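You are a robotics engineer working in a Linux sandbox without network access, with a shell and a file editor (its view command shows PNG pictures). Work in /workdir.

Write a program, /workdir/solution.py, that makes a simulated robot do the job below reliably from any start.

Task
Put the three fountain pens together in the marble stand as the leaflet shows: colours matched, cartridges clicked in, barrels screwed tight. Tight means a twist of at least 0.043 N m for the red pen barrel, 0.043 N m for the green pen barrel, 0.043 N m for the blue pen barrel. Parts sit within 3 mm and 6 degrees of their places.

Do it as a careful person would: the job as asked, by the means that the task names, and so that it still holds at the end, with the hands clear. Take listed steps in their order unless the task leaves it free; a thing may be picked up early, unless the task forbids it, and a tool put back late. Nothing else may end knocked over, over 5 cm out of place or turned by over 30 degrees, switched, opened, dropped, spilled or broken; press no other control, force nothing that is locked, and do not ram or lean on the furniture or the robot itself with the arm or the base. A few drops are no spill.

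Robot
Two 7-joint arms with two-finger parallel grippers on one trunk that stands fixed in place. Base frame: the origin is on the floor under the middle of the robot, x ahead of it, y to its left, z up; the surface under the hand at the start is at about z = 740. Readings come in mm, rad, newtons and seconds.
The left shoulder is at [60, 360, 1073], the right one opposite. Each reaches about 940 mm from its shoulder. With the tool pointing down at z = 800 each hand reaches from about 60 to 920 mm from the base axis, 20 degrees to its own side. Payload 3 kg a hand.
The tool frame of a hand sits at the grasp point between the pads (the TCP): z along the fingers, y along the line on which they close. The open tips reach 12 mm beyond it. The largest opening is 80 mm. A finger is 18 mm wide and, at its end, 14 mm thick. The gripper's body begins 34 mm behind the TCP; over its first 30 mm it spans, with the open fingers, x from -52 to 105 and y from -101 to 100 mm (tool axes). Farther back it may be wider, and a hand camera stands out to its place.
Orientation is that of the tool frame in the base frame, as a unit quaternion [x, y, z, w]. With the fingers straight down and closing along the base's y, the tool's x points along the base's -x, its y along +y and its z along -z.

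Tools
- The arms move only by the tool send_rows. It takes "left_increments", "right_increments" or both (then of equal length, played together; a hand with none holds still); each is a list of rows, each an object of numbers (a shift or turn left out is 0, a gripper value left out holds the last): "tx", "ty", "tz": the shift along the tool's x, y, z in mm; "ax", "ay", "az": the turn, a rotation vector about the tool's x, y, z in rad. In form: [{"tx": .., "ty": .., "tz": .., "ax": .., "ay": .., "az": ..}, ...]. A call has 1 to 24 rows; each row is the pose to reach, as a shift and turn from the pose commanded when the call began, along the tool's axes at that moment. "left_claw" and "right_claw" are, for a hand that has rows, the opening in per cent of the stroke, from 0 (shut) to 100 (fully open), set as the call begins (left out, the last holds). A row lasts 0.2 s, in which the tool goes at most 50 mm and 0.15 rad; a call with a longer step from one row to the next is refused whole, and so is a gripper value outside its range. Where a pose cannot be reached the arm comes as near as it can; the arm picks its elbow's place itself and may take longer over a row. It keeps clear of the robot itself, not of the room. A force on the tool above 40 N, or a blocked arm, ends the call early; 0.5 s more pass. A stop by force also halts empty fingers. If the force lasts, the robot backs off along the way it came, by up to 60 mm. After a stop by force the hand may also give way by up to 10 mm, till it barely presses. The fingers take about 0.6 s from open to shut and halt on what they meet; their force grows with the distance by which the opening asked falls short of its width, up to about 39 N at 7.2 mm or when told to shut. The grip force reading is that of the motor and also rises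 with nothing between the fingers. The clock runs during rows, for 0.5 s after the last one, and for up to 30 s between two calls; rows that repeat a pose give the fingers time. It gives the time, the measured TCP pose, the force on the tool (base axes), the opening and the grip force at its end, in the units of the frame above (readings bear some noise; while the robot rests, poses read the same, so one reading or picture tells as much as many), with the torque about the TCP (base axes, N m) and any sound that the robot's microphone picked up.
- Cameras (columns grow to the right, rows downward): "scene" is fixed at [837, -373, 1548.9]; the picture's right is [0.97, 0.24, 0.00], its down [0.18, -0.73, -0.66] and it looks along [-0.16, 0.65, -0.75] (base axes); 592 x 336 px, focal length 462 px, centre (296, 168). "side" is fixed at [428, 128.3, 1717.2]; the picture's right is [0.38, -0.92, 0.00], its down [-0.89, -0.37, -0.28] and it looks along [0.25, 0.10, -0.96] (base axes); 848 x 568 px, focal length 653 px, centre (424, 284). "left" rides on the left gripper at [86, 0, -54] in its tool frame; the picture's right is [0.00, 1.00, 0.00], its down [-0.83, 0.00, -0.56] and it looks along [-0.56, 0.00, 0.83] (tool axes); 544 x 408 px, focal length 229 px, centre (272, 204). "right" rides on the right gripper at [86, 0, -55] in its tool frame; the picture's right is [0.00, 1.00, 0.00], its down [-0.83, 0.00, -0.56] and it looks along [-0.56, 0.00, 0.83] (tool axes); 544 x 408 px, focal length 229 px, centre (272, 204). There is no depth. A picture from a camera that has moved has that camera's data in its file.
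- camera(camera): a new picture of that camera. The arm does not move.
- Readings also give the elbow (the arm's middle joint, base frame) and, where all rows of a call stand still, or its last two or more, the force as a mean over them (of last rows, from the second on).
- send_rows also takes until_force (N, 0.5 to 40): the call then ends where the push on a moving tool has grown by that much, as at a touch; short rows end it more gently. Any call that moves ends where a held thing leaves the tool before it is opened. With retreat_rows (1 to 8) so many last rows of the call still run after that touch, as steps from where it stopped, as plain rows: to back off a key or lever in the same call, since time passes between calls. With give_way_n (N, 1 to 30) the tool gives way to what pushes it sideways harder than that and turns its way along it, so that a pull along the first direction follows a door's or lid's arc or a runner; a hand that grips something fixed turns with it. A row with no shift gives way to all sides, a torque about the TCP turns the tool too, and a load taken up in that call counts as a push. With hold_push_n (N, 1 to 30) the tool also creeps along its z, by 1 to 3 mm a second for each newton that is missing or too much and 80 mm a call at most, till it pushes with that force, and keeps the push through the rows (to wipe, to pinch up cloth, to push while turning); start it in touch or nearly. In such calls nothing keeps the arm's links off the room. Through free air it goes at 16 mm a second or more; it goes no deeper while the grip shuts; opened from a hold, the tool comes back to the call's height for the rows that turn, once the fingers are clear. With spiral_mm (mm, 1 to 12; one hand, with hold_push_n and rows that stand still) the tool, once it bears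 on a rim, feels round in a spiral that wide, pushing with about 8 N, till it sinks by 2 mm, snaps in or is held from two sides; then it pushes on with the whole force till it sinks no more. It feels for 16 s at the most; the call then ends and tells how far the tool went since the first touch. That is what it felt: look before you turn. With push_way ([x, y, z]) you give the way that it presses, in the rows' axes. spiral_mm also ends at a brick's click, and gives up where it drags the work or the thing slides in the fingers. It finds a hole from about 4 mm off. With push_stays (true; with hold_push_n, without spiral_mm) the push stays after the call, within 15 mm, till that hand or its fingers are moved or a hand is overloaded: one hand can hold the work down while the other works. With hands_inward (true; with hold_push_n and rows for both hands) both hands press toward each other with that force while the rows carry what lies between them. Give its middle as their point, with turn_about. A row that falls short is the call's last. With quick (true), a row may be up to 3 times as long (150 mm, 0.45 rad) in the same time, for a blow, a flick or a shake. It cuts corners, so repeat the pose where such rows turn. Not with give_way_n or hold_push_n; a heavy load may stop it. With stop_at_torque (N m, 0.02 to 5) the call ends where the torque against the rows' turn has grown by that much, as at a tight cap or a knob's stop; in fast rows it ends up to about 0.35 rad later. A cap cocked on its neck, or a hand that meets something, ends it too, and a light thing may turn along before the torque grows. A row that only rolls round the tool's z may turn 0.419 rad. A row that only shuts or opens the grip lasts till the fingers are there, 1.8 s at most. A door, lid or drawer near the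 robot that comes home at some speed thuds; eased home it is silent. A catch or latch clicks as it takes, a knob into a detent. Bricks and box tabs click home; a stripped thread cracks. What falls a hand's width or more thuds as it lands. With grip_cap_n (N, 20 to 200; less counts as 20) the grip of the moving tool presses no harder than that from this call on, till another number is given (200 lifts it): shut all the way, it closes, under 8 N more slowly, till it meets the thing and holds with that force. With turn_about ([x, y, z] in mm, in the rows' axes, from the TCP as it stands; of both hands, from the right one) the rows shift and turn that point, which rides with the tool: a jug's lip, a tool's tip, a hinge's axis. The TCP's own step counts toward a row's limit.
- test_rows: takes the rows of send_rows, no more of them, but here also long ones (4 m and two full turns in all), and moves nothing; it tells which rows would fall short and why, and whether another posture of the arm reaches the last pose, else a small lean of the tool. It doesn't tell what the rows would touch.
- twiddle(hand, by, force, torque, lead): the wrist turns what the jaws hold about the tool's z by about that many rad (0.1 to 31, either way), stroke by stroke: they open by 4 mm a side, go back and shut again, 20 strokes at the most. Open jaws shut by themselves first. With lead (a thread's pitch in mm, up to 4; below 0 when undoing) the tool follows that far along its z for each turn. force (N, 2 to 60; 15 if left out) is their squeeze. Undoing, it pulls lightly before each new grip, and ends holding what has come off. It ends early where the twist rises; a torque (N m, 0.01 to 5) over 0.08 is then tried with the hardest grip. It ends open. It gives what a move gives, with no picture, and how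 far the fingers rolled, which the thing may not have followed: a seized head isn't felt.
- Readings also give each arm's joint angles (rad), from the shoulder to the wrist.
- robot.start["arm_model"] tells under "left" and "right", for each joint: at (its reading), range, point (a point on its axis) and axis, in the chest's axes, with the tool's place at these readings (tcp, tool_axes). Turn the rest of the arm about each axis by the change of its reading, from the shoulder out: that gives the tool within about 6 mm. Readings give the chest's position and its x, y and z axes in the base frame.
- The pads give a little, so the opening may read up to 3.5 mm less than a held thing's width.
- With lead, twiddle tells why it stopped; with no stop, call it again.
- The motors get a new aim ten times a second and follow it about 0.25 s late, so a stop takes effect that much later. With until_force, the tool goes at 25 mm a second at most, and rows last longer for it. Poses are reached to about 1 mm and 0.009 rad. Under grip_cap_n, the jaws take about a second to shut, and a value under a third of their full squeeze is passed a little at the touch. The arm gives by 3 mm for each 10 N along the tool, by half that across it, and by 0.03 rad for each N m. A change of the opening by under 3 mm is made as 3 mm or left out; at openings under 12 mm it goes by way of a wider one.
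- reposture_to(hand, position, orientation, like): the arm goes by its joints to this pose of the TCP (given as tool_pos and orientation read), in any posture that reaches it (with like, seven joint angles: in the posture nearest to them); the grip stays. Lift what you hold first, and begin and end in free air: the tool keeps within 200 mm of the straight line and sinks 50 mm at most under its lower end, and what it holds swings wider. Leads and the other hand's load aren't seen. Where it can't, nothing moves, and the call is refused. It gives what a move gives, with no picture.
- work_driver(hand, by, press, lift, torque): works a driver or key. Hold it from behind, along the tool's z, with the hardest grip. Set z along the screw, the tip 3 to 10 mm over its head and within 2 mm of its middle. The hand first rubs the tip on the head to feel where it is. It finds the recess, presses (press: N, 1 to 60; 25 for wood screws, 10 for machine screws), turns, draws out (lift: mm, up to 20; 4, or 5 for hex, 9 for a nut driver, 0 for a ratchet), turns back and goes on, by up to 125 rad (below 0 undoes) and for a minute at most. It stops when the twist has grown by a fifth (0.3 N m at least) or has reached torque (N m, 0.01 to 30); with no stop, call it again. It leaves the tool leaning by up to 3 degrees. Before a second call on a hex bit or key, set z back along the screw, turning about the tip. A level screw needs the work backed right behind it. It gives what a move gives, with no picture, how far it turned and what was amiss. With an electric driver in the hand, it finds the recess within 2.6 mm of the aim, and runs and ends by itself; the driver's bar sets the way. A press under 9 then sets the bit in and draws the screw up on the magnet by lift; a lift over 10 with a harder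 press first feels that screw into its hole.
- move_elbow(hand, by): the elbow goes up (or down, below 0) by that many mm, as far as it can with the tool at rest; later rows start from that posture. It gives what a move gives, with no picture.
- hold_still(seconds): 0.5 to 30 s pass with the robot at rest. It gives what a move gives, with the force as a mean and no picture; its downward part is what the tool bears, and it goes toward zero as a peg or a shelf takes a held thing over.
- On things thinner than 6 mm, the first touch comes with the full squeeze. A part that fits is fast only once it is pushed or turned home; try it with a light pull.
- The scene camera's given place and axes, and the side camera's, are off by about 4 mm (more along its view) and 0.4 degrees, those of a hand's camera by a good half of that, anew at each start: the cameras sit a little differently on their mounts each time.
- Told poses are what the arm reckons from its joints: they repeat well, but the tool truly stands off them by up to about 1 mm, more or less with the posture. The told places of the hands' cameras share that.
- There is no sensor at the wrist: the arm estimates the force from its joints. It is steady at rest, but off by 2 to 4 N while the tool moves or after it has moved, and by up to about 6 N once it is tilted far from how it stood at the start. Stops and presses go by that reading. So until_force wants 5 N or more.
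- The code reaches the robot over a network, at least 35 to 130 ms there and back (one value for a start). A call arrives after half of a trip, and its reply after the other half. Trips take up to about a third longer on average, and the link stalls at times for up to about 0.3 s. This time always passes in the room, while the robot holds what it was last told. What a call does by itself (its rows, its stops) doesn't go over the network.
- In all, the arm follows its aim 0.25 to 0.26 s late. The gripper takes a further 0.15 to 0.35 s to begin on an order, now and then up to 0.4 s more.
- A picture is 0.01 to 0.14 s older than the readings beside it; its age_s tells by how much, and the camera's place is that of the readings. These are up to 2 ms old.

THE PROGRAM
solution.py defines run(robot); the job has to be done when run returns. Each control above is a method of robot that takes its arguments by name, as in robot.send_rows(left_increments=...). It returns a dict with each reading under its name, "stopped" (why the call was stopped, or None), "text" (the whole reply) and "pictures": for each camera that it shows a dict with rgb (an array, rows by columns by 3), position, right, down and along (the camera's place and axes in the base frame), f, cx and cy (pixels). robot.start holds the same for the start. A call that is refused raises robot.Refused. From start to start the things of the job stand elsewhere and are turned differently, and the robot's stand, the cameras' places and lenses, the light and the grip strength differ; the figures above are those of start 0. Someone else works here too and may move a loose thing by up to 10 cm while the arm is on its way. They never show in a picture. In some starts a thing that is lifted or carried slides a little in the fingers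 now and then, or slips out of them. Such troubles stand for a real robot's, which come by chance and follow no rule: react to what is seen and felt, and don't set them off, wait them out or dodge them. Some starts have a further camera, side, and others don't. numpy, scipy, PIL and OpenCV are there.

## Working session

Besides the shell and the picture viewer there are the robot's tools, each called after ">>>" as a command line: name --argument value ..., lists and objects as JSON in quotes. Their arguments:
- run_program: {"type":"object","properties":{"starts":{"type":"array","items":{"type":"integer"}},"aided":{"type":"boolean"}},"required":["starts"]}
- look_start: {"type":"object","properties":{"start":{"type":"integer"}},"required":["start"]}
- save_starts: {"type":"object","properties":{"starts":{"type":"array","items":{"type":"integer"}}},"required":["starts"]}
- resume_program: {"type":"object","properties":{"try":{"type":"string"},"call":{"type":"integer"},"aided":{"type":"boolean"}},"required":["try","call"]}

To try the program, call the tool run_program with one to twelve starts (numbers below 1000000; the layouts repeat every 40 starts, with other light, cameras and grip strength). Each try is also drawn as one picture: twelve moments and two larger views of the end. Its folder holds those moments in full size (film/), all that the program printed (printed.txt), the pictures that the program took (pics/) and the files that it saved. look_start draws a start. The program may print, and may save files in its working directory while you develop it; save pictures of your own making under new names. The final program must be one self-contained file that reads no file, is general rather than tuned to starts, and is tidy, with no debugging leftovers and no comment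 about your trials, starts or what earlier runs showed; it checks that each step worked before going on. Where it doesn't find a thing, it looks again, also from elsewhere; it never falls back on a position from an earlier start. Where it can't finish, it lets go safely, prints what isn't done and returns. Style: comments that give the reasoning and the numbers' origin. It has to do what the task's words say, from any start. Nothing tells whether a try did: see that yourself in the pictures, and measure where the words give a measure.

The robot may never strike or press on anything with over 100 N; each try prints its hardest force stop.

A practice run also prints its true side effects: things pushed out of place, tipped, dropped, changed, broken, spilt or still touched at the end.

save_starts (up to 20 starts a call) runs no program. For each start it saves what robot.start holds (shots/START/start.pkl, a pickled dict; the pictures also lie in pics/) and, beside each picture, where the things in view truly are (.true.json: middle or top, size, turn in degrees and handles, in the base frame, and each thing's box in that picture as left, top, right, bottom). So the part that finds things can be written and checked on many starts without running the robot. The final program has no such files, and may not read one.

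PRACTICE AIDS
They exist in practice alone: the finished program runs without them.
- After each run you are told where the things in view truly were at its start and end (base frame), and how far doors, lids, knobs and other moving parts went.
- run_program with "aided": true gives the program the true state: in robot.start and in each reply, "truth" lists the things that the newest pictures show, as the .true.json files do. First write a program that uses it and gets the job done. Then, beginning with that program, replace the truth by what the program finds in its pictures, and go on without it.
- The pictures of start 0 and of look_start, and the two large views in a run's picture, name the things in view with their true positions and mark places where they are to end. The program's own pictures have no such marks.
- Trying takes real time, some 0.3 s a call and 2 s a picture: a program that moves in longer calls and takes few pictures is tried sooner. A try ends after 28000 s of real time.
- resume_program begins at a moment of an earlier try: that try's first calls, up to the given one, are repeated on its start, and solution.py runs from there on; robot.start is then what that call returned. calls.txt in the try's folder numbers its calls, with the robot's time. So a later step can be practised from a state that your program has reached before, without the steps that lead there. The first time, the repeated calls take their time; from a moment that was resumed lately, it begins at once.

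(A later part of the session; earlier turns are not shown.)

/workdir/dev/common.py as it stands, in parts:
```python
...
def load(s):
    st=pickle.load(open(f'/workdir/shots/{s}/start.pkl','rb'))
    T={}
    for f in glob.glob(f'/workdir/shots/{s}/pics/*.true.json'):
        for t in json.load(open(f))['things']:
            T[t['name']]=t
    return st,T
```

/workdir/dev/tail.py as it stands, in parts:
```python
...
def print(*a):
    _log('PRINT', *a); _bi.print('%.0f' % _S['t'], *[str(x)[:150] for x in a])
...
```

>>> resume_program --try "020_start3" --call 377 --aided true

```text
start 3: the program ran to its end; ended at 530 s after 15 calls; force stops 0; side effects: fp section blue is still touched; fp barrel blue is still touched; picture: runs/025_start3/film.png
truly, at the start (base frame, mm): marble pen stand middle [800.0, 274.0, 771.0], turned 71.0 degrees; red nib section middle [663.0, 354.0, 761.0], turned -97.0 degrees; green nib section middle [675.0, 453.0, 761.0], turned -97.0 degrees; blue nib section middle [669.0, 403.0, 761.0], turned -97.0 degrees; red ink cartridge middle [586.0, 182.0, 775.0], turned 169.0 degrees; red pen barrel middle [625.0, 124.0, 805.0], turned 169.0 degrees; green ink cartridge middle [576.0, 133.0, 775.0], turned 169.0 degrees; green pen barrel middle [644.0, 222.0, 805.0], turned 169.0 degrees; blue ink cartridge middle [595.0, 231.0, 775.0], turned 169.0 degrees; blue pen barrel middle [635.0, 173.0, 805.0], turned 169.0 degrees; shop door lever middle [389.0, 622.0, 1021.0], turned to -0.0 degrees (shut 0.0, open 40.0); dispenser cheek middle [705.0, -115.0, 766.0], turned -83.0 degrees; dispenser cheek middle [670.0, -175.0, 766.0], turned -97.0 degrees; shop door middle [100.0, 622.0, 999.0], turned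 to 0.0 degrees (shut 0.0, open 100.0); tape rail middle [800.0, -150.0, 752.0], turned -95.0 degrees; peg block middle [610.0, 178.0, 759.0], turned -101.0 degrees
truly, at the end (base frame, mm): marble pen stand middle [800.0, 274.0, 771.0], turned 71.0 degrees; red nib section middle [778.0, 209.0, 797.0], turned -86.0 degrees; green nib section middle [800.0, 274.0, 797.0], turned -102.0 degrees; blue nib section middle [680.0, 240.0, 1034.0], turned -70.0 degrees; red ink cartridge middle [778.0, 209.0, 846.0], turned -170.0 degrees; red pen barrel middle [625.0, 124.0, 805.0], turned 169.0 degrees; green ink cartridge middle [800.0, 274.0, 846.0], turned 167.0 degrees; green pen barrel middle [645.0, 222.0, 805.0], turned 169.0 degrees; blue pen barrel middle [680.0, 241.0, 1097.0], turned 142.0 degrees; peg block middle [610.0, 178.0, 759.0], turned -101.0 degrees; pen rest middle [678.0, 403.0, 749.0], turned -97.0 degrees; leaflet middle [977.0, 200.0, 873.0], turned -90.0 degrees; dispenser cheek middle [705.0, -115.0, 766.0], turned -83.0 degrees
truly, parts that move: shop door lever turns from 0 (shut) to 40 (open) degrees: -0 at the start, -0 to -0 on the way, -0 at the end; shop door turns from 0 (shut) to 100 (open) degrees: 0 at the start, 0 to 0 on the way, 0 at the end
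512 rel -148.0 b [822.0, 339.0, 1010.0] -23.0 1 s [822.0, 339.0, 947.0] 125.0
529 0.4843030524710249
530 w 13.6 rel -148.0 b [680.0, 241.0, 1097.0] 142.0 0 s [680.0, 240.0, 1034.0] -70.0 11
```

```bash
cd /workdir; cat > solution.py <<'E'
import numpy as np
def run(robot):
    def rows(a): return [{'az':float(x)} for x in a]
    def truth():
        T={}
        for c in ('left','right'): T.update({t['name']:t for t in robot.camera(camera=c)['truth']})
        b,s=T['blue pen barrel'],T.get('blue nib section',{'yaw':np.nan})
        return 'rel %.0f b %s s %s dz %s'%((b['yaw']-s['yaw']+180)%360-180,b['yaw'],s['yaw'],b['centre'][2]-s['centre'][2])
    def note(n,r):
        e=[l[:200] for l in r['text'].split('\n') if not l.startswith(('left_','right_','chest','time'))]
        print(n,'M',r['left_moment'][2],r['right_moment'][2],'w',r['left_grip_width'],r['left_grip_force'],e,truth())
    print(truth())
    for f,tq in ((5,.02),(8,.04),(15,.06),(15,.08),(15,.1),(15,.15)):
        note((f,tq),robot.twiddle(hand='left',by=.8,force=f,torque=tq,lead=.75))
    note('shut',robot.send_rows(left_increments=[{}],left_claw=0,grip_cap_n=200))
    for i in range(4): note('cw',robot.send_rows(left_increments=rows([.05,.1,.15,.2])))
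    for i in range(4): note('ccw',robot.send_rows(left_increments=rows([-.05,-.1,-.15,-.2])))
E
```

```text
(no output)
```

>>> resume_program --try "025_start3" --call 392 --aided true

```text
start 3: the program ran to its end; ended at 619 s after 47 calls; force stops 0; side effects: fp section blue is still touched; fp barrel blue is still touched; picture: runs/026_start3/film.png
truly, at the start (base frame, mm): marble pen stand middle [800.0, 274.0, 771.0], turned 71.0 degrees; red nib section middle [663.0, 354.0, 761.0], turned -97.0 degrees; green nib section middle [675.0, 453.0, 761.0], turned -97.0 degrees; blue nib section middle [669.0, 403.0, 761.0], turned -97.0 degrees; red ink cartridge middle [586.0, 182.0, 775.0], turned 169.0 degrees; red pen barrel middle [625.0, 124.0, 805.0], turned 169.0 degrees; green ink cartridge middle [576.0, 133.0, 775.0], turned 169.0 degrees; green pen barrel middle [644.0, 222.0, 805.0], turned 169.0 degrees; blue ink cartridge middle [595.0, 231.0, 775.0], turned 169.0 degrees; blue pen barrel middle [635.0, 173.0, 805.0], turned 169.0 degrees; shop door lever middle [389.0, 622.0, 1021.0], turned to -0.0 degrees (shut 0.0, open 40.0); dispenser cheek middle [705.0, -115.0, 766.0], turned -83.0 degrees; dispenser cheek middle [670.0, -175.0, 766.0], turned -97.0 degrees; shop door middle [100.0, 622.0, 999.0], turned to 0.0 degrees (shut 0.0, open 100.0); tape rail middle [800.0, -150.0, 752.0], turned -95.0 degrees; peg block middle [610.0, 178.0, 759.0], turned -101.0 degrees
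truly, at the end (base frame, mm): marble pen stand middle [800.0, 274.0, 771.0], turned 71.0 degrees; red nib section middle [778.0, 209.0, 797.0], turned -86.0 degrees; green nib section middle [800.0, 274.0, 797.0], turned -102.0 degrees; blue nib section middle [680.0, 240.0, 1034.0], turned -113.0 degrees; red ink cartridge middle [778.0, 209.0, 846.0], turned -170.0 degrees; red pen barrel middle [625.0, 124.0, 805.0], turned 169.0 degrees; green ink cartridge middle [800.0, 274.0, 846.0], turned 167.0 degrees; green pen barrel middle [645.0, 222.0, 805.0], turned 169.0 degrees; blue pen barrel middle [679.0, 240.0, 1097.0], turned 143.0 degrees; peg block middle [610.0, 178.0, 759.0], turned -101.0 degrees; pen rest middle [678.0, 403.0, 749.0], turned -97.0 degrees; leaflet middle [977.0, 200.0, 873.0], turned -90.0 degrees; dispenser cheek middle [705.0, -115.0, 766.0], turned -83.0 degrees
truly, parts that move: shop door lever turns from 0 (shut) to 40 (open) degrees: -0 at the start, -0 to -0 on the way, -0 at the end; shop door turns from 0 (shut) to 100 (open) degrees: 0 at the start, 0 to 0 on the way, 0 at the end
rel -148 b 142.0 s -70.0 dz 63.0
(5, 0.02) M 0.03 -0.1 w 23.4 0.0 ['fingers rolled: 0.0', 'strokes: 2', 'stopped: the twist at the wrist rose to the torque asked for'] rel -148 b 137.0 s -75.0 dz 63.0
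(8, 0.04) M 0.02 -0.19 w 24.1 0.0 ['fingers rolled: 0.0', 'strokes: 2', 'stopped: the twist at the wrist rose to the torque asked for'] rel -148 b 136.0 s -76.0 dz 63.0
(15, 0.06) M 0.16 -0.36 w 24.1 0.1 ['fingers rolled: 0.035', 'strokes: 2', 'stopped: the twist at the wrist rose to the torque asked for'] rel -148 b 134.0 s -78.0 dz 63.0
(15, 0.08) M 0.17 -0.03 w 24.1 0.0 ['fingers rolled: 0.035', 'strokes: 2', 'stopped: the twist at the wrist rose to the torque asked for'] rel -148 b 134.0 s -78.0 dz 63.0
(15, 0.1) M 0.15 0.28 w 24.1 0.2 ['fingers rolled: 0.035', 'strokes: 2', 'stopped: the twist at the wrist rose to the torque asked for'] rel -148 b 133.0 s -79.0 dz 63.0
(15, 0.15) M 0.04 0.09 w 24.1 0.0 ['fingers rolled: 0.803', 'strokes: 2'] rel -149 b 132.0 s -79.0 dz 63.0
shut M 0.05 0.11 w 14.0 36.3 ["left joints allow a turn about the tool's z of: [1.745, -3.84]"] rel -149 b 132.0 s -79.0 dz 63.0
cw M 0.3 -0.29 w 14.0 35.5 ["left joints allow a turn about the tool's z of: [1.571, -4.189]"] rel -149 b 130.0 s -81.0 dz 63.0
cw M 0.17 -0.15 w 14.0 36.1 ["left joints allow a turn about the tool's z of: [1.396, -4.363]"] rel -148 b 121.0 s -91.0 dz 63.0
cw M 0.26 -0.15 w 14.0 35.6 ["left joints allow a turn about the tool's z of: [1.222, -4.538]"] rel -148 b 110.0 s -102.0 dz 63.0
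cw M 0.22 -0.05 w 14.0 36.3 ["left joints allow a turn about the tool's z of: [1.047, -4.712]"] rel -149 b 98.0 s -113.0 dz 63.0
ccw M -0.06 0.24 w 14.0 35.6 ["left joints allow a turn about the tool's z of: [1.222, -4.538]"] rel -138 b 109.0 s -113.0 dz 63.0
ccw M 0.01 0.2 w 14.0 36.4 ["left joints allow a turn about the tool's z of: [1.396, -4.363]"] rel -126 b 121.0 s -113.0 dz 63.0
ccw M 0.17 0.18 w 14.0 35.7 ["left joints allow a turn about the tool's z of: [1.571, -4.189]"] rel -115 b 132.0 s -113.0 dz 63.0
ccw M -0.01 0.11 w 14.0 35.3 ["left joints allow a turn about the tool's z of: [1.745, -3.84]"] rel -104 b 143.0 s -113.0 dz 63.0
```

```bash
cd /workdir; grep -n twiddle runs/008_start1/solution.py | cut -c1-200; cat > solution.py <<'E'
import numpy as np
def run(robot):
    def truth():
        T={t['name']:t for t in robot.camera(camera='left')['truth']}
        b=T['blue pen barrel']
        return 'b %s %s %s'%(b['yaw'],b['tilt'],b['centre'][2])
    def note(n,r):
        e=[l[:60] for l in r['text'].split('\n') if not l.startswith(('left_','right_','chest','time','left j'))]
        print(n,'z',r['left_tool_pos'][2],'F',r['left_force'][2],'t %.1f'%(r['time']-t0),e,truth())
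    print(truth())
    for F,tq in ((0,.01),(0,.02),(0,.03),(0,.045),(0,.06),(15,.03),(15,.045),(15,.06),(28,.045),(28,.06),(28,.075)):
        r=robot.send_rows(left_increments=[{}],left_claw=0)
        if F: r=robot.send_rows(left_increments=[{}]*8,hold_push_n=F)
        t0=r['time']
        note((F,tq,r['left_force'][2]),robot.twiddle(hand='left',by=.6,force=60,torque=tq,lead=.75))
        r=robot.reposture_to(hand='left',position=robot.start['left_tool_pos'],orientation=robot.start['left_orientation'],like=robot.start['left_joint angles'])
E
```

```text
129:        r=b.took(robot.twiddle(hand='left',by=3.0,force=15,torque=0.06,lead=1.5),'left',True); b.say('left','twiddle')
```

>>> resume_program --try "020_start3" --call 377 --aided true

```text
start 3: the program ran to its end; ended at 619 s after 51 calls; force stops 0; side effects: none; picture: runs/027_start3/film.png
truly, at the start (base frame, mm): marble pen stand middle [800.0, 274.0, 771.0], turned 71.0 degrees; red nib section middle [663.0, 354.0, 761.0], turned -97.0 degrees; green nib section middle [675.0, 453.0, 761.0], turned -97.0 degrees; blue nib section middle [669.0, 403.0, 761.0], turned -97.0 degrees; red ink cartridge middle [586.0, 182.0, 775.0], turned 169.0 degrees; red pen barrel middle [625.0, 124.0, 805.0], turned 169.0 degrees; green ink cartridge middle [576.0, 133.0, 775.0], turned 169.0 degrees; green pen barrel middle [644.0, 222.0, 805.0], turned 169.0 degrees; blue ink cartridge middle [595.0, 231.0, 775.0], turned 169.0 degrees; blue pen barrel middle [635.0, 173.0, 805.0], turned 169.0 degrees; shop door lever middle [389.0, 622.0, 1021.0], turned to -0.0 degrees (shut 0.0, open 40.0); dispenser cheek middle [705.0, -115.0, 766.0], turned -83.0 degrees; dispenser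 cheek middle [670.0, -175.0, 766.0], turned -97.0 degrees; shop door middle [100.0, 622.0, 999.0], turned to 0.0 degrees (shut 0.0, open 100.0); tape rail middle [800.0, -150.0, 752.0], turned -95.0 degrees; peg block middle [610.0, 178.0, 759.0], turned -101.0 degrees
truly, at the end (base frame, mm): marble pen stand middle [800.0, 274.0, 771.0], turned 71.0 degrees; red nib section middle [778.0, 209.0, 797.0], turned -86.0 degrees; green nib section middle [800.0, 274.0, 797.0], turned -102.0 degrees; blue nib section middle [823.0, 338.0, 797.0], turned 143.0 degrees; red ink cartridge middle [778.0, 209.0, 846.0], turned -170.0 degrees; red pen barrel middle [625.0, 124.0, 805.0], turned 169.0 degrees; green ink cartridge middle [800.0, 274.0, 846.0], turned 167.0 degrees; green pen barrel middle [645.0, 222.0, 805.0], turned 169.0 degrees; blue pen barrel middle [823.0, 338.0, 860.0], turned -5.0 degrees; leaflet middle [977.0, 200.0, 873.0], turned -90.0 degrees; pen rest middle [678.0, 403.0, 749.0], turned -97.0 degrees; peg block middle [610.0, 178.0, 759.0], turned -101.0 degrees; tape spindle middle [670.0, -370.0, 809.0], turned -180.0 degrees; dispenser cheek middle [670.0, -175.0, 766.0], turned -97.0 degrees; spindle knob middle [670.0, -270.0, 756.0], turned -180.0 degrees
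truly, parts that move: shop door lever turns from 0 (shut) to 40 (open) degrees: -0 at the start, -0 to -0 on the way, -0 at the end; shop door turns from 0 (shut) to 100 (open) degrees: 0 at the start, 0 to 0 on the way, 0 at the end
b -23.0 0 860.0
(0, 0.01, 0.0) z 890.3 F -2.1 t 12.3 ['fingers rolled: 0.035', 'strokes: 2', 'stopped: the twist at the wrist rose to the torque asked for'] b -26.0 0 860.0
(0, 0.02, -1.7) z 890.5 F 0.6 t 5.5 ['fingers rolled: 0.593', 'strokes: 1'] b -60.0 0 860.0
(0, 0.03, -0.6) z 890.3 F 0.8 t 5.5 ['fingers rolled: 0.593', 'strokes: 1'] b -95.0 0 860.0
(0, 0.045, -1.9) z 890.5 F -1.0 t 5.5 ['fingers rolled: 0.593', 'strokes: 1'] b -129.0 0 860.0
(0, 0.06, -0.8) z 890.3 F 0.2 t 5.5 ['fingers rolled: 0.593', 'strokes: 1'] b -163.0 0 860.0
(15, 0.03, 14.9) z 890.0 F -1.8 t 5.5 ['fingers rolled: 0.593', 'strokes: 1'] b 162.0 0 860.0
(15, 0.045, 15.0) z 890.1 F -1.0 t 5.5 ['fingers rolled: 0.593', 'strokes: 1'] b 128.0 0 860.0
(15, 0.06, 14.1) z 889.9 F -0.2 t 5.5 ['fingers rolled: 0.593', 'strokes: 1'] b 93.0 0 860.0
(28, 0.045, 28.7) z 888.4 F -0.8 t 5.5 ['fingers rolled: 0.593', 'strokes: 1'] b 64.0 0 860.0
(28, 0.06, 28.7) z 888.6 F 0.1 t 5.4 ['fingers rolled: 0.593', 'strokes: 1'] b 29.0 0 860.0
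(28, 0.075, 28.1) z 888.5 F -0.8 t 5.5 ['fingers rolled: 0.593', 'strokes: 1'] b -5.0 0 860.0
```

```bash
cd /workdir; cat > solution.py <<'E'
import numpy as np
def run(robot):
    def rows(a): return [{'az':float(x)} for x in a]
    def home():
        return robot.reposture_to(hand='left',position=robot.start['left_tool_pos'],orientation=robot.start['left_orientation'],like=robot.start['left_joint angles'])
    for F in (0,15,28,0,28):
        r=robot.send_rows(left_increments=[{}],left_claw=0)
        if F: r=robot.send_rows(left_increments=[{}]*8,hold_push_n=F)
        out=[]
        for tq in (.02,.03,.04,.05,.06,.08,.1,.13):
            t0=r['time']
            r=robot.send_rows(left_increments=rows(.04*np.arange(1,9)),stop_at_torque=tq)
            out.append('%.2f:%s(%.1fs,%.0fN)'%(tq,'STOP' if r['stopped'] else 'no',r['time']-t0,r['left_force'][2]))
            if r['stopped']:
                why=r['stopped']
                if F: r=robot.send_rows(left_increments=[{}]*6,hold_push_n=F)
        print(F,*out)
        r=robot.send_rows(left_increments=[{'tz':-.55*F}])
        r=robot.send_rows(left_increments=[{}],left_claw=32)
        home()
    print(why)
    for F,tq in ((28,.03),(28,.045)):
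        r=robot.send_rows(left_increments=[{}],left_claw=0)
        r=robot.send_rows(left_increments=[{}]*8,hold_push_n=F,push_stays=True)
        r=robot.twiddle(hand='left',by=.6,force=60,torque=tq,lead=.75)
        print(F,tq,r['stopped'],r['left_tool_pos']); home()
E
```

```text
(no output)
```

>>> resume_program --try "020_start3" --call 377

```text
start 3: the program ran to its end; ended at 656 s after 95 calls; force stops 0; side effects: none; picture: runs/028_start3/film.png
truly, at the start (base frame, mm): marble pen stand middle [800.0, 274.0, 771.0], turned 71.0 degrees; red nib section middle [663.0, 354.0, 761.0], turned -97.0 degrees; green nib section middle [675.0, 453.0, 761.0], turned -97.0 degrees; blue nib section middle [669.0, 403.0, 761.0], turned -97.0 degrees; red ink cartridge middle [586.0, 182.0, 775.0], turned 169.0 degrees; red pen barrel middle [625.0, 124.0, 805.0], turned 169.0 degrees; green ink cartridge middle [576.0, 133.0, 775.0], turned 169.0 degrees; green pen barrel middle [644.0, 222.0, 805.0], turned 169.0 degrees; blue ink cartridge middle [595.0, 231.0, 775.0], turned 169.0 degrees; blue pen barrel middle [635.0, 173.0, 805.0], turned 169.0 degrees; shop door lever middle [389.0, 622.0, 1021.0], turned to -0.0 degrees (shut 0.0, open 40.0); dispenser cheek middle [705.0, -115.0, 766.0], turned -83.0 degrees; dispenser cheek middle [670.0, -175.0, 766.0], turned -97.0 degrees; shop door middle [100.0, 622.0, 999.0], turned to 0.0 degrees (shut 0.0, open 100.0); tape rail middle [800.0, -150.0, 752.0], turned -95.0 degrees; peg block middle [610.0, 178.0, 759.0], turned -101.0 degrees
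truly, at the end (base frame, mm): marble pen stand middle [803.0, 274.0, 771.0], turned 70.0 degrees; red nib section middle [779.0, 210.0, 798.0], turned -50.0 degrees; green nib section middle [803.0, 274.0, 797.0], turned -91.0 degrees; blue nib section middle [827.0, 337.0, 797.0], turned -98.0 degrees; red ink cartridge middle [777.0, 213.0, 846.0], turned -134.0 degrees; red pen barrel middle [625.0, 124.0, 805.0], turned 169.0 degrees; green ink cartridge middle [803.0, 274.0, 846.0], turned 179.0 degrees; green pen barrel middle [645.0, 222.0, 805.0], turned 169.0 degrees; blue pen barrel middle [827.0, 337.0, 860.0], turned 114.0 degrees; leaflet middle [977.0, 200.0, 873.0], turned -90.0 degrees; pen rest middle [678.0, 403.0, 749.0], turned -97.0 degrees; peg block middle [610.0, 178.0, 759.0], turned -101.0 degrees; tape spindle middle [670.0, -370.0, 809.0], turned -180.0 degrees; dispenser cheek middle [670.0, -175.0, 766.0], turned -97.0 degrees; spindle knob middle [670.0, -270.0, 756.0], turned -180.0 degrees
truly, parts that move: shop door lever turns from 0 (shut) to 40 (open) degrees: -0 at the start, -0 to -0 on the way, -0 at the end; shop door turns from 0 (shut) to 100 (open) degrees: 0 at the start, 0 to 0 on the way, 0 at the end
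0 0.02:STOP(0.9s,-1N) 0.03:no(2.6s,-1N) 0.04:STOP(1.0s,-0N) 0.05:STOP(1.0s,-0N) 0.06:STOP(1.0s,-0N) 0.08:no(2.6s,-0N) 0.10:no(2.2s,-0N) 0.13:no(2.2s,-1N)
15 0.02:STOP(0.9s,0N) 0.03:STOP(0.9s,0N) 0.04:STOP(0.9s,0N) 0.05:STOP(1.1s,2N) 0.06:STOP(1.0s,1N) 0.08:STOP(0.9s,2N) 0.10:STOP(1.4s,2N) 0.13:STOP(1.0s,3N)
28 0.02:STOP(0.9s,3N) 0.03:STOP(0.8s,4N) 0.04:STOP(0.9s,2N) 0.05:STOP(0.9s,3N) 0.06:STOP(1.0s,4N) 0.08:STOP(0.9s,4N) 0.10:STOP(1.0s,3N) 0.13:STOP(1.2s,4N)
0 0.02:no(2.2s,1N) 0.03:STOP(1.7s,1N) 0.04:STOP(1.0s,-0N) 0.05:STOP(0.9s,-1N) 0.06:no(2.2s,-0N) 0.08:STOP(1.1s,-0N) 0.10:STOP(1.2s,-2N) 0.13:no(2.6s,-0N)
28 0.02:STOP(0.9s,3N) 0.03:STOP(0.9s,2N) 0.04:STOP(1.5s,4N) 0.05:STOP(0.9s,3N) 0.06:STOP(1.1s,3N) 0.08:STOP(0.9s,3N) 0.10:STOP(1.0s,4N) 0.13:STOP(1.0s,5N)
stopped in row 3 (left hand): the torque grew by the amount asked; the commanded pose is now the measured one
28 0.03 None [824.8, 338.3, 889.1]
28 0.045 None [825.1, 338.2, 888.8]
```

```bash
cd /workdir; cat > solution.py <<'E'
import numpy as np
from scipy.spatial.transform import Rotation as R
def run(robot):
    np.set_printoptions(suppress=True)
    def rows(a): return [{'az':float(x)} for x in a]
    def truth():
        T={t['name']:t for t in robot.camera(camera='scene')['truth']}
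        T.update({t['name']:t for t in robot.camera(camera='left')['truth']})
        b,s,m=T['blue pen barrel'],T.get('blue nib section',{'yaw':np.nan}),T['marble pen stand']
        return np.array(b['centre']),'yaw %.0f tilt %s z %s stand %s %s %s'%(b['yaw'],b['tilt'],b['centre'][2],m['centre'],m['yaw'],m['tilt'])
    def lean(r,v,ts):
        v=R.from_quat(r['left_orientation']).inv().apply(v)
        return [dict(zip(('ax','ay','az'),map(float,v*t))) for t in ts]
    def note(r):
        e=[l for l in r['text'].split('\n') if 'heard' in l or 'leant' in l]
        if e or r['stopped']: print('   ',e,r['stopped'])
        return r
    u=np.array([-.326,-.946,0])
    b0,t=truth(); print(t); home=np.array(robot.start['left_tool_pos'])
    r=robot.start
    def series(**k):
        M=[];H=[];V=[]
        for i in range(24):
            r=note(robot.send_rows(left_increments=rows([.05,.1]),**k))
            z=R.from_quat(r['left_orientation']).as_matrix()[:,2]
            M.append(-z@r['left_moment']); H.append(np.cross(np.cross(z,u),z)@r['left_force']); V.append(-z@r['left_force'])
        return r,np.mean(M),np.mean(H),np.mean(V),np.std(M)
    F=22
    for k,a in enumerate((0,9,12,15,18)):
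        w=np.cross([0,0,1],u)*np.radians(a)
        r=robot.send_rows(left_increments=rows([0]),left_claw=0)
        r=robot.send_rows(left_increments=[{}]*6,hold_push_n=F)
        r=note(robot.send_rows(left_increments=lean(r,w,np.arange(1,9)/8),turn_about=[0,0,88-.55*F],hold_push_n=F))
        b,t0=truth()
        r,M,H,V,sd=series(hold_push_n=F)
        b,t=truth(); z=r['left_tool_pos'][2]
        r=robot.send_rows(left_increments=[{'tz':-.55*F}])
        r=robot.send_rows(left_increments=[{}],left_claw=55)
        r=robot.send_rows(left_increments=rows(-.24*np.arange(1,11)))
        r,M0,H0,V0,_=series()
        r=robot.send_rows(left_increments=rows(-.24*np.arange(1,11)))
        b,t2=truth()
        r=robot.reposture_to(hand='left',position=list(map(float,home+(b-b0)*[1,1,0])),orientation=robot.start['left_orientation'],like=robot.start['left_joint angles'])
        print(a,'M %.3f (%.3f, sd %.2f) H %.1f V %.1f z %.1f'%(M-M0,M0,sd,H-H0,V-V0,z),t0[:17],'|',t,'|',t2[:25])
E
```

```text
(no output)
```

>>> resume_program --try "020_start3" --call 377 --aided true

```text
start 3: the program ran to its end; ended at 824 s after 312 calls; force stops 0; side effects: none; picture: runs/029_start3/film.png
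truly, at the start (base frame, mm): marble pen stand middle [800.0, 274.0, 771.0], turned 71.0 degrees; red nib section middle [663.0, 354.0, 761.0], turned -97.0 degrees; green nib section middle [675.0, 453.0, 761.0], turned -97.0 degrees; blue nib section middle [669.0, 403.0, 761.0], turned -97.0 degrees; red ink cartridge middle [586.0, 182.0, 775.0], turned 169.0 degrees; red pen barrel middle [625.0, 124.0, 805.0], turned 169.0 degrees; green ink cartridge middle [576.0, 133.0, 775.0], turned 169.0 degrees; green pen barrel middle [644.0, 222.0, 805.0], turned 169.0 degrees; blue ink cartridge middle [595.0, 231.0, 775.0], turned 169.0 degrees; blue pen barrel middle [635.0, 173.0, 805.0], turned 169.0 degrees; shop door lever middle [389.0, 622.0, 1021.0], turned to -0.0 degrees (shut 0.0, open 40.0); dispenser cheek middle [705.0, -115.0, 766.0], turned -83.0 degrees; dispenser cheek middle [670.0, -175.0, 766.0], turned -97.0 degrees; shop door middle [100.0, 622.0, 999.0], turned to 0.0 degrees (shut 0.0, open 100.0); tape rail middle [800.0, -150.0, 752.0], turned -95.0 degrees; peg block middle [610.0, 178.0, 759.0], turned -101.0 degrees
truly, at the end (base frame, mm): marble pen stand middle [805.0, 267.0, 771.0], turned 67.0 degrees; red nib section middle [778.0, 205.0, 797.0], turned -72.0 degrees; green nib section middle [805.0, 267.0, 797.0], turned -95.0 degrees; blue nib section middle [831.0, 329.0, 797.0], turned 161.0 degrees; red ink cartridge middle [778.0, 205.0, 846.0], turned -156.0 degrees; red pen barrel middle [625.0, 124.0, 805.0], turned 169.0 degrees; green ink cartridge middle [805.0, 267.0, 846.0], turned 175.0 degrees; green pen barrel middle [645.0, 222.0, 805.0], turned 169.0 degrees; blue pen barrel middle [831.0, 329.0, 860.0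], turned 12.0 degrees; leaflet middle [977.0, 200.0, 873.0], turned -90.0 degrees; pen rest middle [678.0, 403.0, 749.0], turned -97.0 degrees; peg block middle [610.0, 178.0, 759.0], turned -101.0 degrees; tape spindle middle [670.0, -370.0, 809.0], turned -180.0 degrees; dispenser cheek middle [670.0, -175.0, 766.0], turned -97.0 degrees; spindle knob middle [670.0, -270.0, 756.0], turned -180.0 degrees
truly, parts that move: shop door lever turns from 0 (shut) to 40 (open) degrees: -0 at the start, -0 to -0 on the way, -0 at the end; shop door turns from 0 (shut) to 100 (open) degrees: 0 at the start, 0 to 0 on the way, 0 at the end
yaw -23 tilt 0 z 860.0 stand [800.0, 274.0, 771.0] 71.0 0
0 M 0.057 (0.057, sd 0.08) H 0.3 V 22.5 z 888.3 yaw -25 tilt 1 z  | yaw -161 tilt 3 z 860.0 stand [800.0, 274.0, 771.0] 71.0 0 | yaw -153 tilt 0 z 860.0 s
9 M 0.014 (0.106, sd 0.08) H -2.8 V 22.2 z 887.4 yaw -152 tilt 7 z | yaw 77 tilt 9 z 860.0 stand [800.0, 274.0, 771.0] 71.0 0 | yaw 64 tilt 0 z 860.0 sta
12 M 0.024 (0.071, sd 0.06) H -5.4 V 22.0 z 886.8 yaw 61 tilt 9 z 8 | yaw -73 tilt 11 z 860.0 stand [801.0, 274.0, 771.0] 71.0 0 | yaw -97 tilt 0 z 860.0 st
15 M 0.032 (0.095, sd 0.07) H -8.3 V 21.5 z 882.4 yaw -95 tilt 11 z | yaw 139 tilt 12 z 860.0 stand [801.0, 274.0, 771.0] 71.0 0 | yaw 128 tilt 0 z 860.0 st
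18 M 0.128 (0.099, sd 0.16) H -12.6 V 21.5 z 880.7 yaw 124 tilt 12 z | yaw 27 tilt 11 z 862.0 stand [802.0, 272.0, 772.0] 71.0 3 | yaw 12 tilt 3 z 860.0 sta
```

```bash
cd /workdir; cat > solution.py <<'E'
import numpy as np
def run(robot):
    def rows(a): return [{'az':float(x)} for x in a]
    def truth():
        T={}
        for c in ('left','right'): T.update({t['name']:t for t in robot.camera(camera=c)['truth']})
        b,s=T['blue pen barrel'],T.get('blue nib section',{'yaw':np.nan})
        return 'rel %.0f b %s s %s'%((b['yaw']-s['yaw']+180)%360-180,b['yaw'],s['yaw'])
    def note(n,r):
        e=[l[:60] for l in r['text'].split('\n') if not l.startswith(('left_','right_','chest','time','left j'))]
        print(n,e,truth())
    print(truth())
    for tq in (.02,.03,.045,.06):
        note(('undo',tq),robot.twiddle(hand='left',by=-.3,force=15,torque=tq))
    note('shut',robot.send_rows(left_increments=[{}],left_claw=0))
    note('ccw',robot.send_rows(left_increments=rows([-.2,-.4,-.6])))
    for tq in (.015,.02,.03,.04,.05,.07,.1):
        note(tq,robot.twiddle(hand='left',by=2,force=15,torque=tq,lead=.75))
E
```

```text
(no output)
```

>>> resume_program --try "025_start3" --call 392 --aided true

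```text
start 3: the program ran to its end; ended at 664 s after 41 calls; force stops 0; side effects: fp section blue is still touched; picture: runs/030_start3/film.png
truly, at the start (base frame, mm): marble pen stand middle [800.0, 274.0, 771.0], turned 71.0 degrees; red nib section middle [663.0, 354.0, 761.0], turned -97.0 degrees; green nib section middle [675.0, 453.0, 761.0], turned -97.0 degrees; blue nib section middle [669.0, 403.0, 761.0], turned -97.0 degrees; red ink cartridge middle [586.0, 182.0, 775.0], turned 169.0 degrees; red pen barrel middle [625.0, 124.0, 805.0], turned 169.0 degrees; green ink cartridge middle [576.0, 133.0, 775.0], turned 169.0 degrees; green pen barrel middle [644.0, 222.0, 805.0], turned 169.0 degrees; blue ink cartridge middle [595.0, 231.0, 775.0], turned 169.0 degrees; blue pen barrel middle [635.0, 173.0, 805.0], turned 169.0 degrees; shop door lever middle [389.0, 622.0, 1021.0], turned to -0.0 degrees (shut 0.0, open 40.0); dispenser cheek middle [705.0, -115.0, 766.0], turned -83.0 degrees; dispenser cheek middle [670.0, -175.0, 766.0], turned -97.0 degrees; shop door middle [100.0, 622.0, 999.0], turned to 0.0 degrees (shut 0.0, open 100.0); tape rail middle [800.0, -150.0, 752.0], turned -95.0 degrees; peg block middle [610.0, 178.0, 759.0], turned -101.0 degrees
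truly, at the end (base frame, mm): marble pen stand middle [800.0, 274.0, 771.0], turned 71.0 degrees; red nib section middle [778.0, 209.0, 797.0], turned -86.0 degrees; green nib section middle [800.0, 274.0, 797.0], turned -102.0 degrees; blue nib section middle [680.0, 240.0, 1034.0], turned -78.0 degrees; red ink cartridge middle [778.0, 209.0, 846.0], turned -170.0 degrees; red pen barrel middle [625.0, 124.0, 805.0], turned 169.0 degrees; green ink cartridge middle [800.0, 274.0, 846.0], turned 167.0 degrees; green pen barrel middle [645.0, 222.0, 805.0], turned 169.0 degrees; blue pen barrel middle [680.0, 240.0, 1097.0], turned 135.0 degrees; peg block middle [610.0, 178.0, 759.0], turned -101.0 degrees; pen rest middle [678.0, 403.0, 749.0], turned -97.0 degrees; leaflet middle [977.0, 200.0, 873.0], turned -90.0 degrees; dispenser cheek middle [705.0, -115.0, 766.0], turned -83.0 degrees
truly, parts that move: shop door lever turns from 0 (shut) to 40 (open) degrees: -0 at the start, -0 to -0 on the way, -0 at the end; shop door turns from 0 (shut) to 100 (open) degrees: 0 at the start, 0 to 0 on the way, 0 at the end
rel -148 b 142.0 s -70.0
('undo', 0.02) ['fingers rolled: -0.017', 'strokes: 2', 'stopped: the twist at the wrist rose to the torque asked for'] rel -148 b 138.0 s -74.0
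('undo', 0.03) ['fingers rolled: 0.0', 'strokes: 2', 'stopped: the twist at the wrist rose to the torque asked for'] rel -149 b 137.0 s -74.0
('undo', 0.045) ['fingers rolled: -0.035', 'strokes: 2', 'stopped: the twist at the wrist rose to the torque asked for'] rel -147 b 139.0 s -74.0
('undo', 0.06) ['fingers rolled: -0.035', 'strokes: 2', 'stopped: the twist at the wrist rose to the torque asked for'] rel -145 b 141.0 s -74.0
shut [] rel -145 b 141.0 s -74.0
ccw [] rel -111 b 175.0 s -74.0
0.015 ['fingers rolled: 0.052', 'strokes: 2', 'stopped: the twist at the wrist rose to the torque asked for'] rel -112 b 173.0 s -75.0
0.02 ['fingers rolled: 0.209', 'strokes: 2', 'stopped: the twist at the wrist rose to the torque asked for'] rel -125 b 160.0 s -75.0
0.03 ['fingers rolled: 0.035', 'strokes: 2', 'stopped: the twist at the wrist rose to the torque asked for'] rel -128 b 157.0 s -75.0
0.04 ['fingers rolled: 0.035', 'strokes: 2', 'stopped: the twist at the wrist rose to the torque asked for'] rel -130 b 155.0 s -75.0
0.05 ['fingers rolled: 0.052', 'strokes: 2', 'stopped: the twist at the wrist rose to the torque asked for'] rel -135 b 150.0 s -75.0
0.07 ['fingers rolled: 0.052', 'strokes: 2', 'stopped: the twist at the wrist rose to the torque asked for'] rel -143 b 142.0 s -75.0
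0.1 ['fingers rolled: 0.035', 'strokes: 2', 'stopped: the twist at the wrist rose to the torque asked for'] rel -147 b 135.0 s -78.0
```

```bash
cd /workdir; cat > dev/rel.py <<'E'
import pickle,glob,sys
def rel(run):
    out={}
    for f in sorted(glob.glob(f'/workdir/runs/{run}/v*.pkl')):
        d=pickle.load(open(f,'rb')); T=d['truth']
        for c in ('red','green','blue'):
            b,s=T.get(c+' pen barrel'),T.get(c+' nib section')
            if b and s and abs(b['centre'][0]-s['centre'][0])+abs(b['centre'][1]-s['centre'][1])<14 and b['centre'][2]<866:
                v=(int((b['yaw']-s['yaw']+180)%360-180),int(b['centre'][2]))
                o=out.setdefault(c,[])
                if not o or o[-1]!=v: o.append(v)
    return out
if __name__=='__main__':
    for r in sys.argv[1:]:
        r=r.split('/')[-1]
        print(r,' | '.join(c[0]+' '+' '.join('%d/%d'%(a,z-800) for a,z in v) for c,v in rel(r).items()))
E
python3 dev/rel.py runs/020_* runs/019_*
```

```text
020_start0 r -125/63 -125/60 | g -74/63 -66/60 | b -90/63 -90/60
020_start1 r -89/63 -90/60 -89/60 | g -133/63 -133/60 -134/60 | b -84/63 -75/60
020_start12 r -116/63 -116/60 | g -119/63 -115/60 | b -120/63 -108/60
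020_start23 b -151/63 -134/60 | g -132/63 -132/60 | r -132/63
020_start25 r -127/63 -127/60 | g -116/63 -116/60 | b -94/63 -94/60
020_start3 b -148/63 -148/60 -149/60 | g -88/63 -88/60 -89/60 | r -105/63 -106/60
020_start4 b -40/63 -39/60 -40/60 | g -89/63 -90/60 -89/60 | r -63/63 -63/60
020_start6 b 122/63 122/60 | g -49/63 -49/60 | r -14/63 -13/60
020_start7 b 39/63 -6/63 -47/63 -90/63 -131/63 -174/63 142/62 | r -150/63 -150/60
020_start9 r -133/63 -137/63 -142/63 -148/63 -156/63 -163/63 -162/63 -163/63 | g -144/63 -138/60 | b -52/63 -52/60
019_start0 
019_start1 
019_start10 
019_start11 
019_start12 
019_start13 
019_start14 
019_start3 
019_start4 
019_start5 
019_start6 b 151/63
019_start8 
```

```bash
cd /workdir; cat > solution.py <<'E'
import numpy as np
def run(robot):
    def rows(a): return [{'az':float(x)} for x in a]
    def truth():
        T={t['name']:t for t in robot.camera(camera='scene')['truth']}
        if 'blue nib section' not in T or 'blue pen barrel' not in T: T.update({t['name']:t for t in robot.camera(camera='left')['truth']})
        b,s=T['blue pen barrel'],T.get('blue nib section',{'yaw':np.nan})
        return '%.0f'%((b['yaw']-s['yaw']+180)%360-180)
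    def home():
        return robot.reposture_to(hand='left',position=robot.start['left_tool_pos'],orientation=robot.start['left_orientation'],like=robot.start['left_joint angles'])
    def stroke(F,a,n):
        robot.send_rows(left_increments=[{}],left_claw=0)
        robot.send_rows(left_increments=[{}]*4+rows(a*np.arange(1,n+1)/n),**({'hold_push_n':F} if F else {}))
        t=truth()
        robot.send_rows(left_increments=[{'tz':-.55*F}])
        robot.send_rows(left_increments=[{}],left_claw=32)
        home(); return t
    print(truth())
    for F in (0,5,10,15,20,26):
        print('undo',stroke(28,-1.0,8),'then F',F,[stroke(F,2.6,10) for i in range(3)])
E
```

```text
(no output)
```

>>> resume_program --try "020_start3" --call 377 --aided true

```text
start 3: the program ran to its end; ended at 750 s after 145 calls; force stops 6, the hardest at 52 N; side effects: none; picture: runs/031_start3/film.png
truly, at the start (base frame, mm): marble pen stand middle [800.0, 274.0, 771.0], turned 71.0 degrees; red nib section middle [663.0, 354.0, 761.0], turned -97.0 degrees; green nib section middle [675.0, 453.0, 761.0], turned -97.0 degrees; blue nib section middle [669.0, 403.0, 761.0], turned -97.0 degrees; red ink cartridge middle [586.0, 182.0, 775.0], turned 169.0 degrees; red pen barrel middle [625.0, 124.0, 805.0], turned 169.0 degrees; green ink cartridge middle [576.0, 133.0, 775.0], turned 169.0 degrees; green pen barrel middle [644.0, 222.0, 805.0], turned 169.0 degrees; blue ink cartridge middle [595.0, 231.0, 775.0], turned 169.0 degrees; blue pen barrel middle [635.0, 173.0, 805.0], turned 169.0 degrees; shop door lever middle [389.0, 622.0, 1021.0], turned to -0.0 degrees (shut 0.0, open 40.0); dispenser cheek middle [705.0, -115.0, 766.0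], turned -83.0 degrees; dispenser cheek middle [670.0, -175.0, 766.0], turned -97.0 degrees; shop door middle [100.0, 622.0, 999.0], turned to 0.0 degrees (shut 0.0, open 100.0); tape rail middle [800.0, -150.0, 752.0], turned -95.0 degrees; peg block middle [610.0, 178.0, 759.0], turned -101.0 degrees
truly, at the end (base frame, mm): marble pen stand middle [801.0, 274.0, 771.0], turned 71.0 degrees; red nib section middle [778.0, 209.0, 797.0], turned -86.0 degrees; green nib section middle [801.0, 274.0, 797.0], turned -102.0 degrees; blue nib section middle [823.0, 338.0, 797.0], turned 160.0 degrees; red ink cartridge middle [778.0, 209.0, 846.0], turned -170.0 degrees; red pen barrel middle [625.0, 124.0, 805.0], turned 169.0 degrees; green ink cartridge middle [801.0, 274.0, 846.0], turned 167.0 degrees; green pen barrel middle [645.0, 222.0, 805.0], turned 169.0 degrees; blue pen barrel middle [823.0, 338.0, 860.0], turned 11.0 degrees; leaflet middle [977.0, 200.0, 873.0], turned -90.0 degrees; pen rest middle [678.0, 403.0, 749.0], turned -97.0 degrees; peg block middle [610.0, 178.0, 759.0], turned -101.0 degrees; tape spindle middle [670.0, -370.0, 809.0], turned -180.0 degrees; dispenser cheek middle [670.0, -175.0, 766.0], turned -97.0 degrees; spindle knob middle [670.0, -270.0, 756.0], turned -180.0 degrees
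truly, parts that move: shop door lever turns from 0 (shut) to 40 (open) degrees: -0 at the start, -0 to -0 on the way, -0 at the end; shop door turns from 0 (shut) to 100 (open) degrees: 0 at the start, 0 to 0 on the way, 0 at the end
-148
undo -123 then F 0 ['-124', '-124', '-125']
undo -93 then F 5 ['-129', '-130', '-130']
undo -98 then F 10 ['-139', '-140', '-140']
undo -111 then F 15 ['-149', '-148', '-148']
undo -120 then F 20 ['-148', '-149', '-148']
undo -123 then F 26 ['-148', '-149', '-149']
```

```bash
cd /workdir; grep -n -E "screw|gap|insert|spiral|let_go" runs/020_start23/log.txt | tail -22 | cut -c1-150; awk '/screw/{f=1} f{print; n++} n>62{exit}' runs/020_start23/log.txt | tail -14 | cut -c1-190; grep -c . runs/020_start23/calls.txt; grep -h -o "grip_force[^,]*" runs/020_start23/printed.txt | head -1
```

```text
245: 256.5 #234 insert right hand [ 702.  -386.5  874. ] z[ 21.   0. -98.] x[-98.   0. -21.]
266: 273.2 #248 let_go right hand [cartridge, blue]
288: 290.5 #261 insert right hand [ 668.5 -446.4  873.4] z[ 21.   0. -98.] x[-98.   0. -21.]
307: 305.3 #274 let_go right hand [cartridge, green]
329: 323.0 #287 insert right hand [ 635.1 -504.2  873.1] z[  5. -20. -98.] x[-25.  95. -21.]
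348: 338.7 #300 let_go right hand [cartridge, red]
369: 352.8 #312 insert right hand [ 702.2 -386.2  891.4] z[   0.    0. -100.] x[-100.    0.   -0.]
385: 378.9 #322 let_go right hand [barrel, blue]
391: 381.5 #325 screw [barrel, blue]
461: 518.2 #389   gap blue 3.54 ERR [-1.2  0.9  3. ] true [704.0, -388.0, 860.0] tilt 0 yaw -27.0
478: 534.1 #399 insert right hand [ 669.  -446.3  891.9] z[   0.    0. -100.] x[-100.    0.   -0.]
493: 545.4 #409 let_go right hand [barrel, green]
499: 547.9 #412 screw [barrel, green]
569: 684.2 #476   gap green 4.19 ERR [-0.8  1.4  3. ] true [670.0, -447.0, 860.0] tilt 0 yaw -26.0
586: 699.9 #486 insert right hand [ 635.5 -504.7  891.9] z[   0.   -0. -100.] x[-50.  87.  -1.]
601: 713.0 #496 let_go right hand [barrel, red]
607: 715.2 #499 screw [barrel, red]
638: 734.2 #515 screw [barrel, red]
669: 754.4 #531 screw [barrel, red]
700: 775.0 #547 screw [barrel, red]
731: 795.4 #563 screw [barrel, red]
762: 815.7 #579 screw [barrel, red]
 478.3 #371       r send [1, 32.5] [ 701.  -386.6  889.1] z[  -0.   -0. -100.] x[-26.  96.  -0.] F [-0.5 -2.   0.2] Mz 0.02 w 25.9 elb -279.0 q4 1.84
 483.0 #372       r repo [] [ 702.7 -386.8  891.2] z[  -0.    0. -100.] x[ 26. -97.  -0.] F [-0.5 -0.8 -0.2] Mz -0.15 w 25.9 elb -348.9 q4 1.84
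 484.1 #373       r send [1, 0.0] [ 702.7 -386.7  891.2] z[  -0.    0. -100.] x[ 26. -97.  -0.] F [-0.7 -1.  -0.2] Mz -0.13 w 14.1 elb -348.9 q4 1.84
 488.1 #374       r send [16, 20] [ 703.4 -386.3  890.3] z[   1.   -0. -100.] x[-26.  97.  -1.] F [-1.4 -1.2 21.2] Mz -0.02 w 13.8 elb -278.9 q4 1.83
 488.8 #375       r send [1] [ 701.8 -386.4  890.6] z[   1.   -0. -100.] x[-26.  97.  -0.] F [ 1.9 -1.   1.4] Mz -0.11 w 13.8 elb -279.0 q4 1.84
 490.0 #376       r send [1, 32.5] [ 700.5 -386.7  889.3] z[  -0.    0. -100.] x[-26.  97.   0.] F [-0.7 -0.5  0.4] Mz -0.05 w 25.9 elb -279.0 q4 1.84
 494.6 #377       r repo [] [ 702.9 -386.9  890.6] z[  -0.   -0. -100.] x[ 26. -97.   0.] F [-0.1 -1.3  0.1] Mz -0.06 w 25.9 elb -346.1 q4 1.85
 495.8 #378       r send [1, 0.0] [ 702.8 -386.9  890.6] z[  -0.   -0. -100.] x[ 26. -97.   0.] F [-0.1 -1.2 -0.1] Mz -0.09 w 13.8 elb -346.1 q4 1.85
 499.5 #379       r send [16, 26] [ 703.3 -387.   888.7] z[   1.   -0. -100.] x[-26.  96.  -1.] F [ 0.  -1.3 26.5] Mz 0.0 w 13.8 elb -275.0 q4 1.83
 500.2 #380       r send [1] [ 700.9 -386.6  888.9] z[   1.   -0. -100.] x[-26.  97.  -0.] F [ 4.  -0.4  1.6] Mz -0.07 w 13.8 elb -275.2 q4 1.84
 501.2 #381       r send [1, 32.5] [ 699.8 -386.3  887.9] z[  -0.   -0. -100.] x[-26.  97.  -0.] F [ 0.6 -1.3 -0.2] Mz 0.04 w 25.9 elb -275.0 q4 1.84
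 505.8 #382       r repo [] [ 703.7 -387.   890.4] z[  -0.    0. -100.] x[ 26. -97.  -0.] F [ 0.6 -1.7 -0.3] Mz -0.2 w 25.9 elb -347.0 q4 1.84
 507.0 #383       r send [1, 0.0] [ 703.7 -386.9  890.4] z[  -0.    0. -100.] x[ 26. -97.  -0.] F [ 0.8 -1.6 -0.3] Mz -0.19 w 13.8 elb -347.0 q4 1.84
 510.7 #384       r send [16, 26] [ 702.4 -387.1  889.7] z[   2.   -0. -100.] x[-26.  96.  -1.] F [-1.2 -0.9 26.8] Mz 0.02 w 13.8 elb -276.2 q4 1.84
589
```

```bash
cd /workdir; sed -n 384,390p runs/020_start23/calls.txt; sed -n 369,390p runs/020_start23/log.txt | cut -c1-210; cat > solution.py <<'E'
import numpy as np
def run(robot):
    def rows(a): return [{'az':float(x)} for x in a]
    def truth():
        T={t['name']:t for t in robot.camera(camera='scene')['truth']}
        if 'blue nib section' not in T or 'blue pen barrel' not in T: T.update({t['name']:t for t in robot.camera(camera='right')['truth']})
        b,s=T['blue pen barrel'],T.get('blue nib section',{'yaw':np.nan})
        return '%.0f'%((b['yaw']-s['yaw']+180)%360-180)
    def home():
        return robot.reposture_to(hand='right',position=robot.start['right_tool_pos'],orientation=robot.start['right_orientation'],like=robot.start['right_joint angles'])
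    def stroke(F,a,n):
        g=robot.send_rows(right_increments=[{}],right_claw=0)['right_grip_force']
        r=robot.send_rows(right_increments=[{}]*4+rows(a*np.arange(1,n+1)/n),**({'hold_push_n':F} if F else {}))
        t=truth()+' z%.0f g%.0f'%(r['right_tool_pos'][2],g)+('!' if r['stopped'] else '')
        robot.send_rows(right_increments=[{'tz':-.55*F}])
        robot.send_rows(right_increments=[{}],right_claw=32)
        home(); return t
    print(truth(), stroke(20,2.6,10))
    for F in (0,6,10,14,18):
        print('undo',stroke(18,-.8,8),'then F',F,[stroke(F,2.6,10) for i in range(2)])
E
```

```text
384 510.7 s send_rows
385 511.5 s send_rows
386 512.6 s send_rows
387 517.3 s reposture_to
388 518.2 s send_rows
389 518.2 s camera
390 520.4 s send_rows
 352.8 #312 insert right hand [ 702.2 -386.2  891.4] z[   0.    0. -100.] x[-100.    0.   -0.]
 354.4 #313       r repo [] [ 702.5 -386.3  968.6] z[   0.   -0. -100.] x[-100.    0.   -0.] F [-1.4  0.2 -0.3] Mz -0.05 w 13.8 elb -348.9 q4 1.81
 354.4 #315    look right v39
 354.4 #315   hold blue barrel@[-0.4  0.1 28.2]/[  -0.    0. -100.] agree 0.72 ERR [-1.   0.7 -0.6] true [704.0, -387.0, 941.0] tilt 1 yaw 138.0
 354.4 #315   confirm OK stand@[ 669.5 -446.6  762.4]/[ -0.   0. 100.] moved [ 0.7 -1.3  0.1] a 0.72 l 0.56 ERR [-0.5  0.4 -8.6] true [670.0, -447.0, 771.0] tilt 0 yaw 60.0
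 354.4 #315   confirm OK blue cartridge@[ 702.4 -387.1  845.8]/[ -1.   1. 100.] moved [-0.6  0.3 -0.2] a 0.98 l 1.00 ERR [-1.6  0.9 -0.2] true [704.0, -388.0, 846.0] tilt 0 yaw -163.0
 354.4 #315   mouth [ 702.1 -386.8  876. ] off [-0.9  0.6 13. ]
 355.8 #316       r send [2, 8.0] [ 701.5 -387.1  956.2] z[   0.    1. -100.] x[-100.    0.    0.] F [ 0.1 -1.2 -0.1] Mz 0.14 w 13.8 elb -350.1 q4 1.82
 355.8 #318    look right v40
 355.8 #318   hold blue barrel@[-0.7 -0.  27.8]/[  -0.    1. -100.] agree 0.69 ERR [-0.8  1.   0.4] true [703.0, -388.0, 928.0] tilt 1 yaw 138.0
 355.8 #318   confirm OK stand@[ 669.5 -446.6  762.4]/[ -0.   0. 100.] moved [-0.   0.   0.1] a 0.73 l 0.56 ERR [-0.5  0.4 -8.6] true [670.0, -447.0, 771.0] tilt 0 yaw 60.0
 355.8 #318   confirm OK blue cartridge@[ 703.4 -387.   846. ]/[  1.   1. 100.] moved [0.4 0.5 0. ] a 0.84 l 0.87 ERR [-0.6  1.   0. ] true [704.0, -388.0, 846.0] tilt 0 yaw -163.0
 355.8 #318   mouth [ 703.6 -386.8  876. ] off [ 0.6  0.7 13. ]
 361.4 #319       r send [24, 8.0] [ 702.8 -388.   899.1] z[   0.    1. -100.] x[-100.    0.    0.] F [-0.6 -0.7  0. ] Mz 0.12 w 13.8 elb -349.2 q4 1.85 stopped in row 24 (right hand): the force on the tool cha
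 378.9 #321       r send [2, 8.0, 4] [ 703.5 -387.   889.6] z[   0.    0. -100.] x[-100.    2.    0.] F [-0.9 -2.9  6.5] Mz -0.05 w 13.8 elb -348.0 q4 1.84 the right tool went since the first touch: [0.4, 0.3, 
 378.9 #322    WATCH CHANGE right blue barrel [-0.5 -1.  26.6] prior [-0.2 -0.  28.4] tilt 0 exp 0
 378.9 #322 let_go right hand [barrel, blue]
 380.6 #323       r send [1, 32.5] [ 703.4 -386.7  889.6] z[   0.    0. -100.] x[-100.    2.    0.] F [ 0.3 -0.7 -0.2] Mz -0.09 w 25.9 elb -348.0 q4 1.85
 381.5 #324       r send [2] [ 702.3 -386.6  934.3] z[   0.    0. -100.] x[-100.    0.    0.] F [ 0.9 -0.9 -1.2] Mz -0.04 w 25.9 elb -350.0 q4 1.84
 381.5 #325    look right v41
 381.5 #325   confirm OK stand@[ 669.3 -446.4  762.5]/[ -0.   0. 100.] moved [-0.1  0.1  0.1] a 0.75 l 0.50 ERR [-0.7  0.6 -8.5] true [670.0, -447.0, 771.0] tilt 0 yaw 60.0
 381.5 #325   confirm OK blue barrel@[ 702.7 -387.4  863.9]/[  1.   1. 100.] moved [-0.2 -0.1  0.9] a 0.87 l 0.88 ERR [-1.3  0.6  0.9] true [704.0, -388.0, 863.0] tilt 0 yaw 134.0
```

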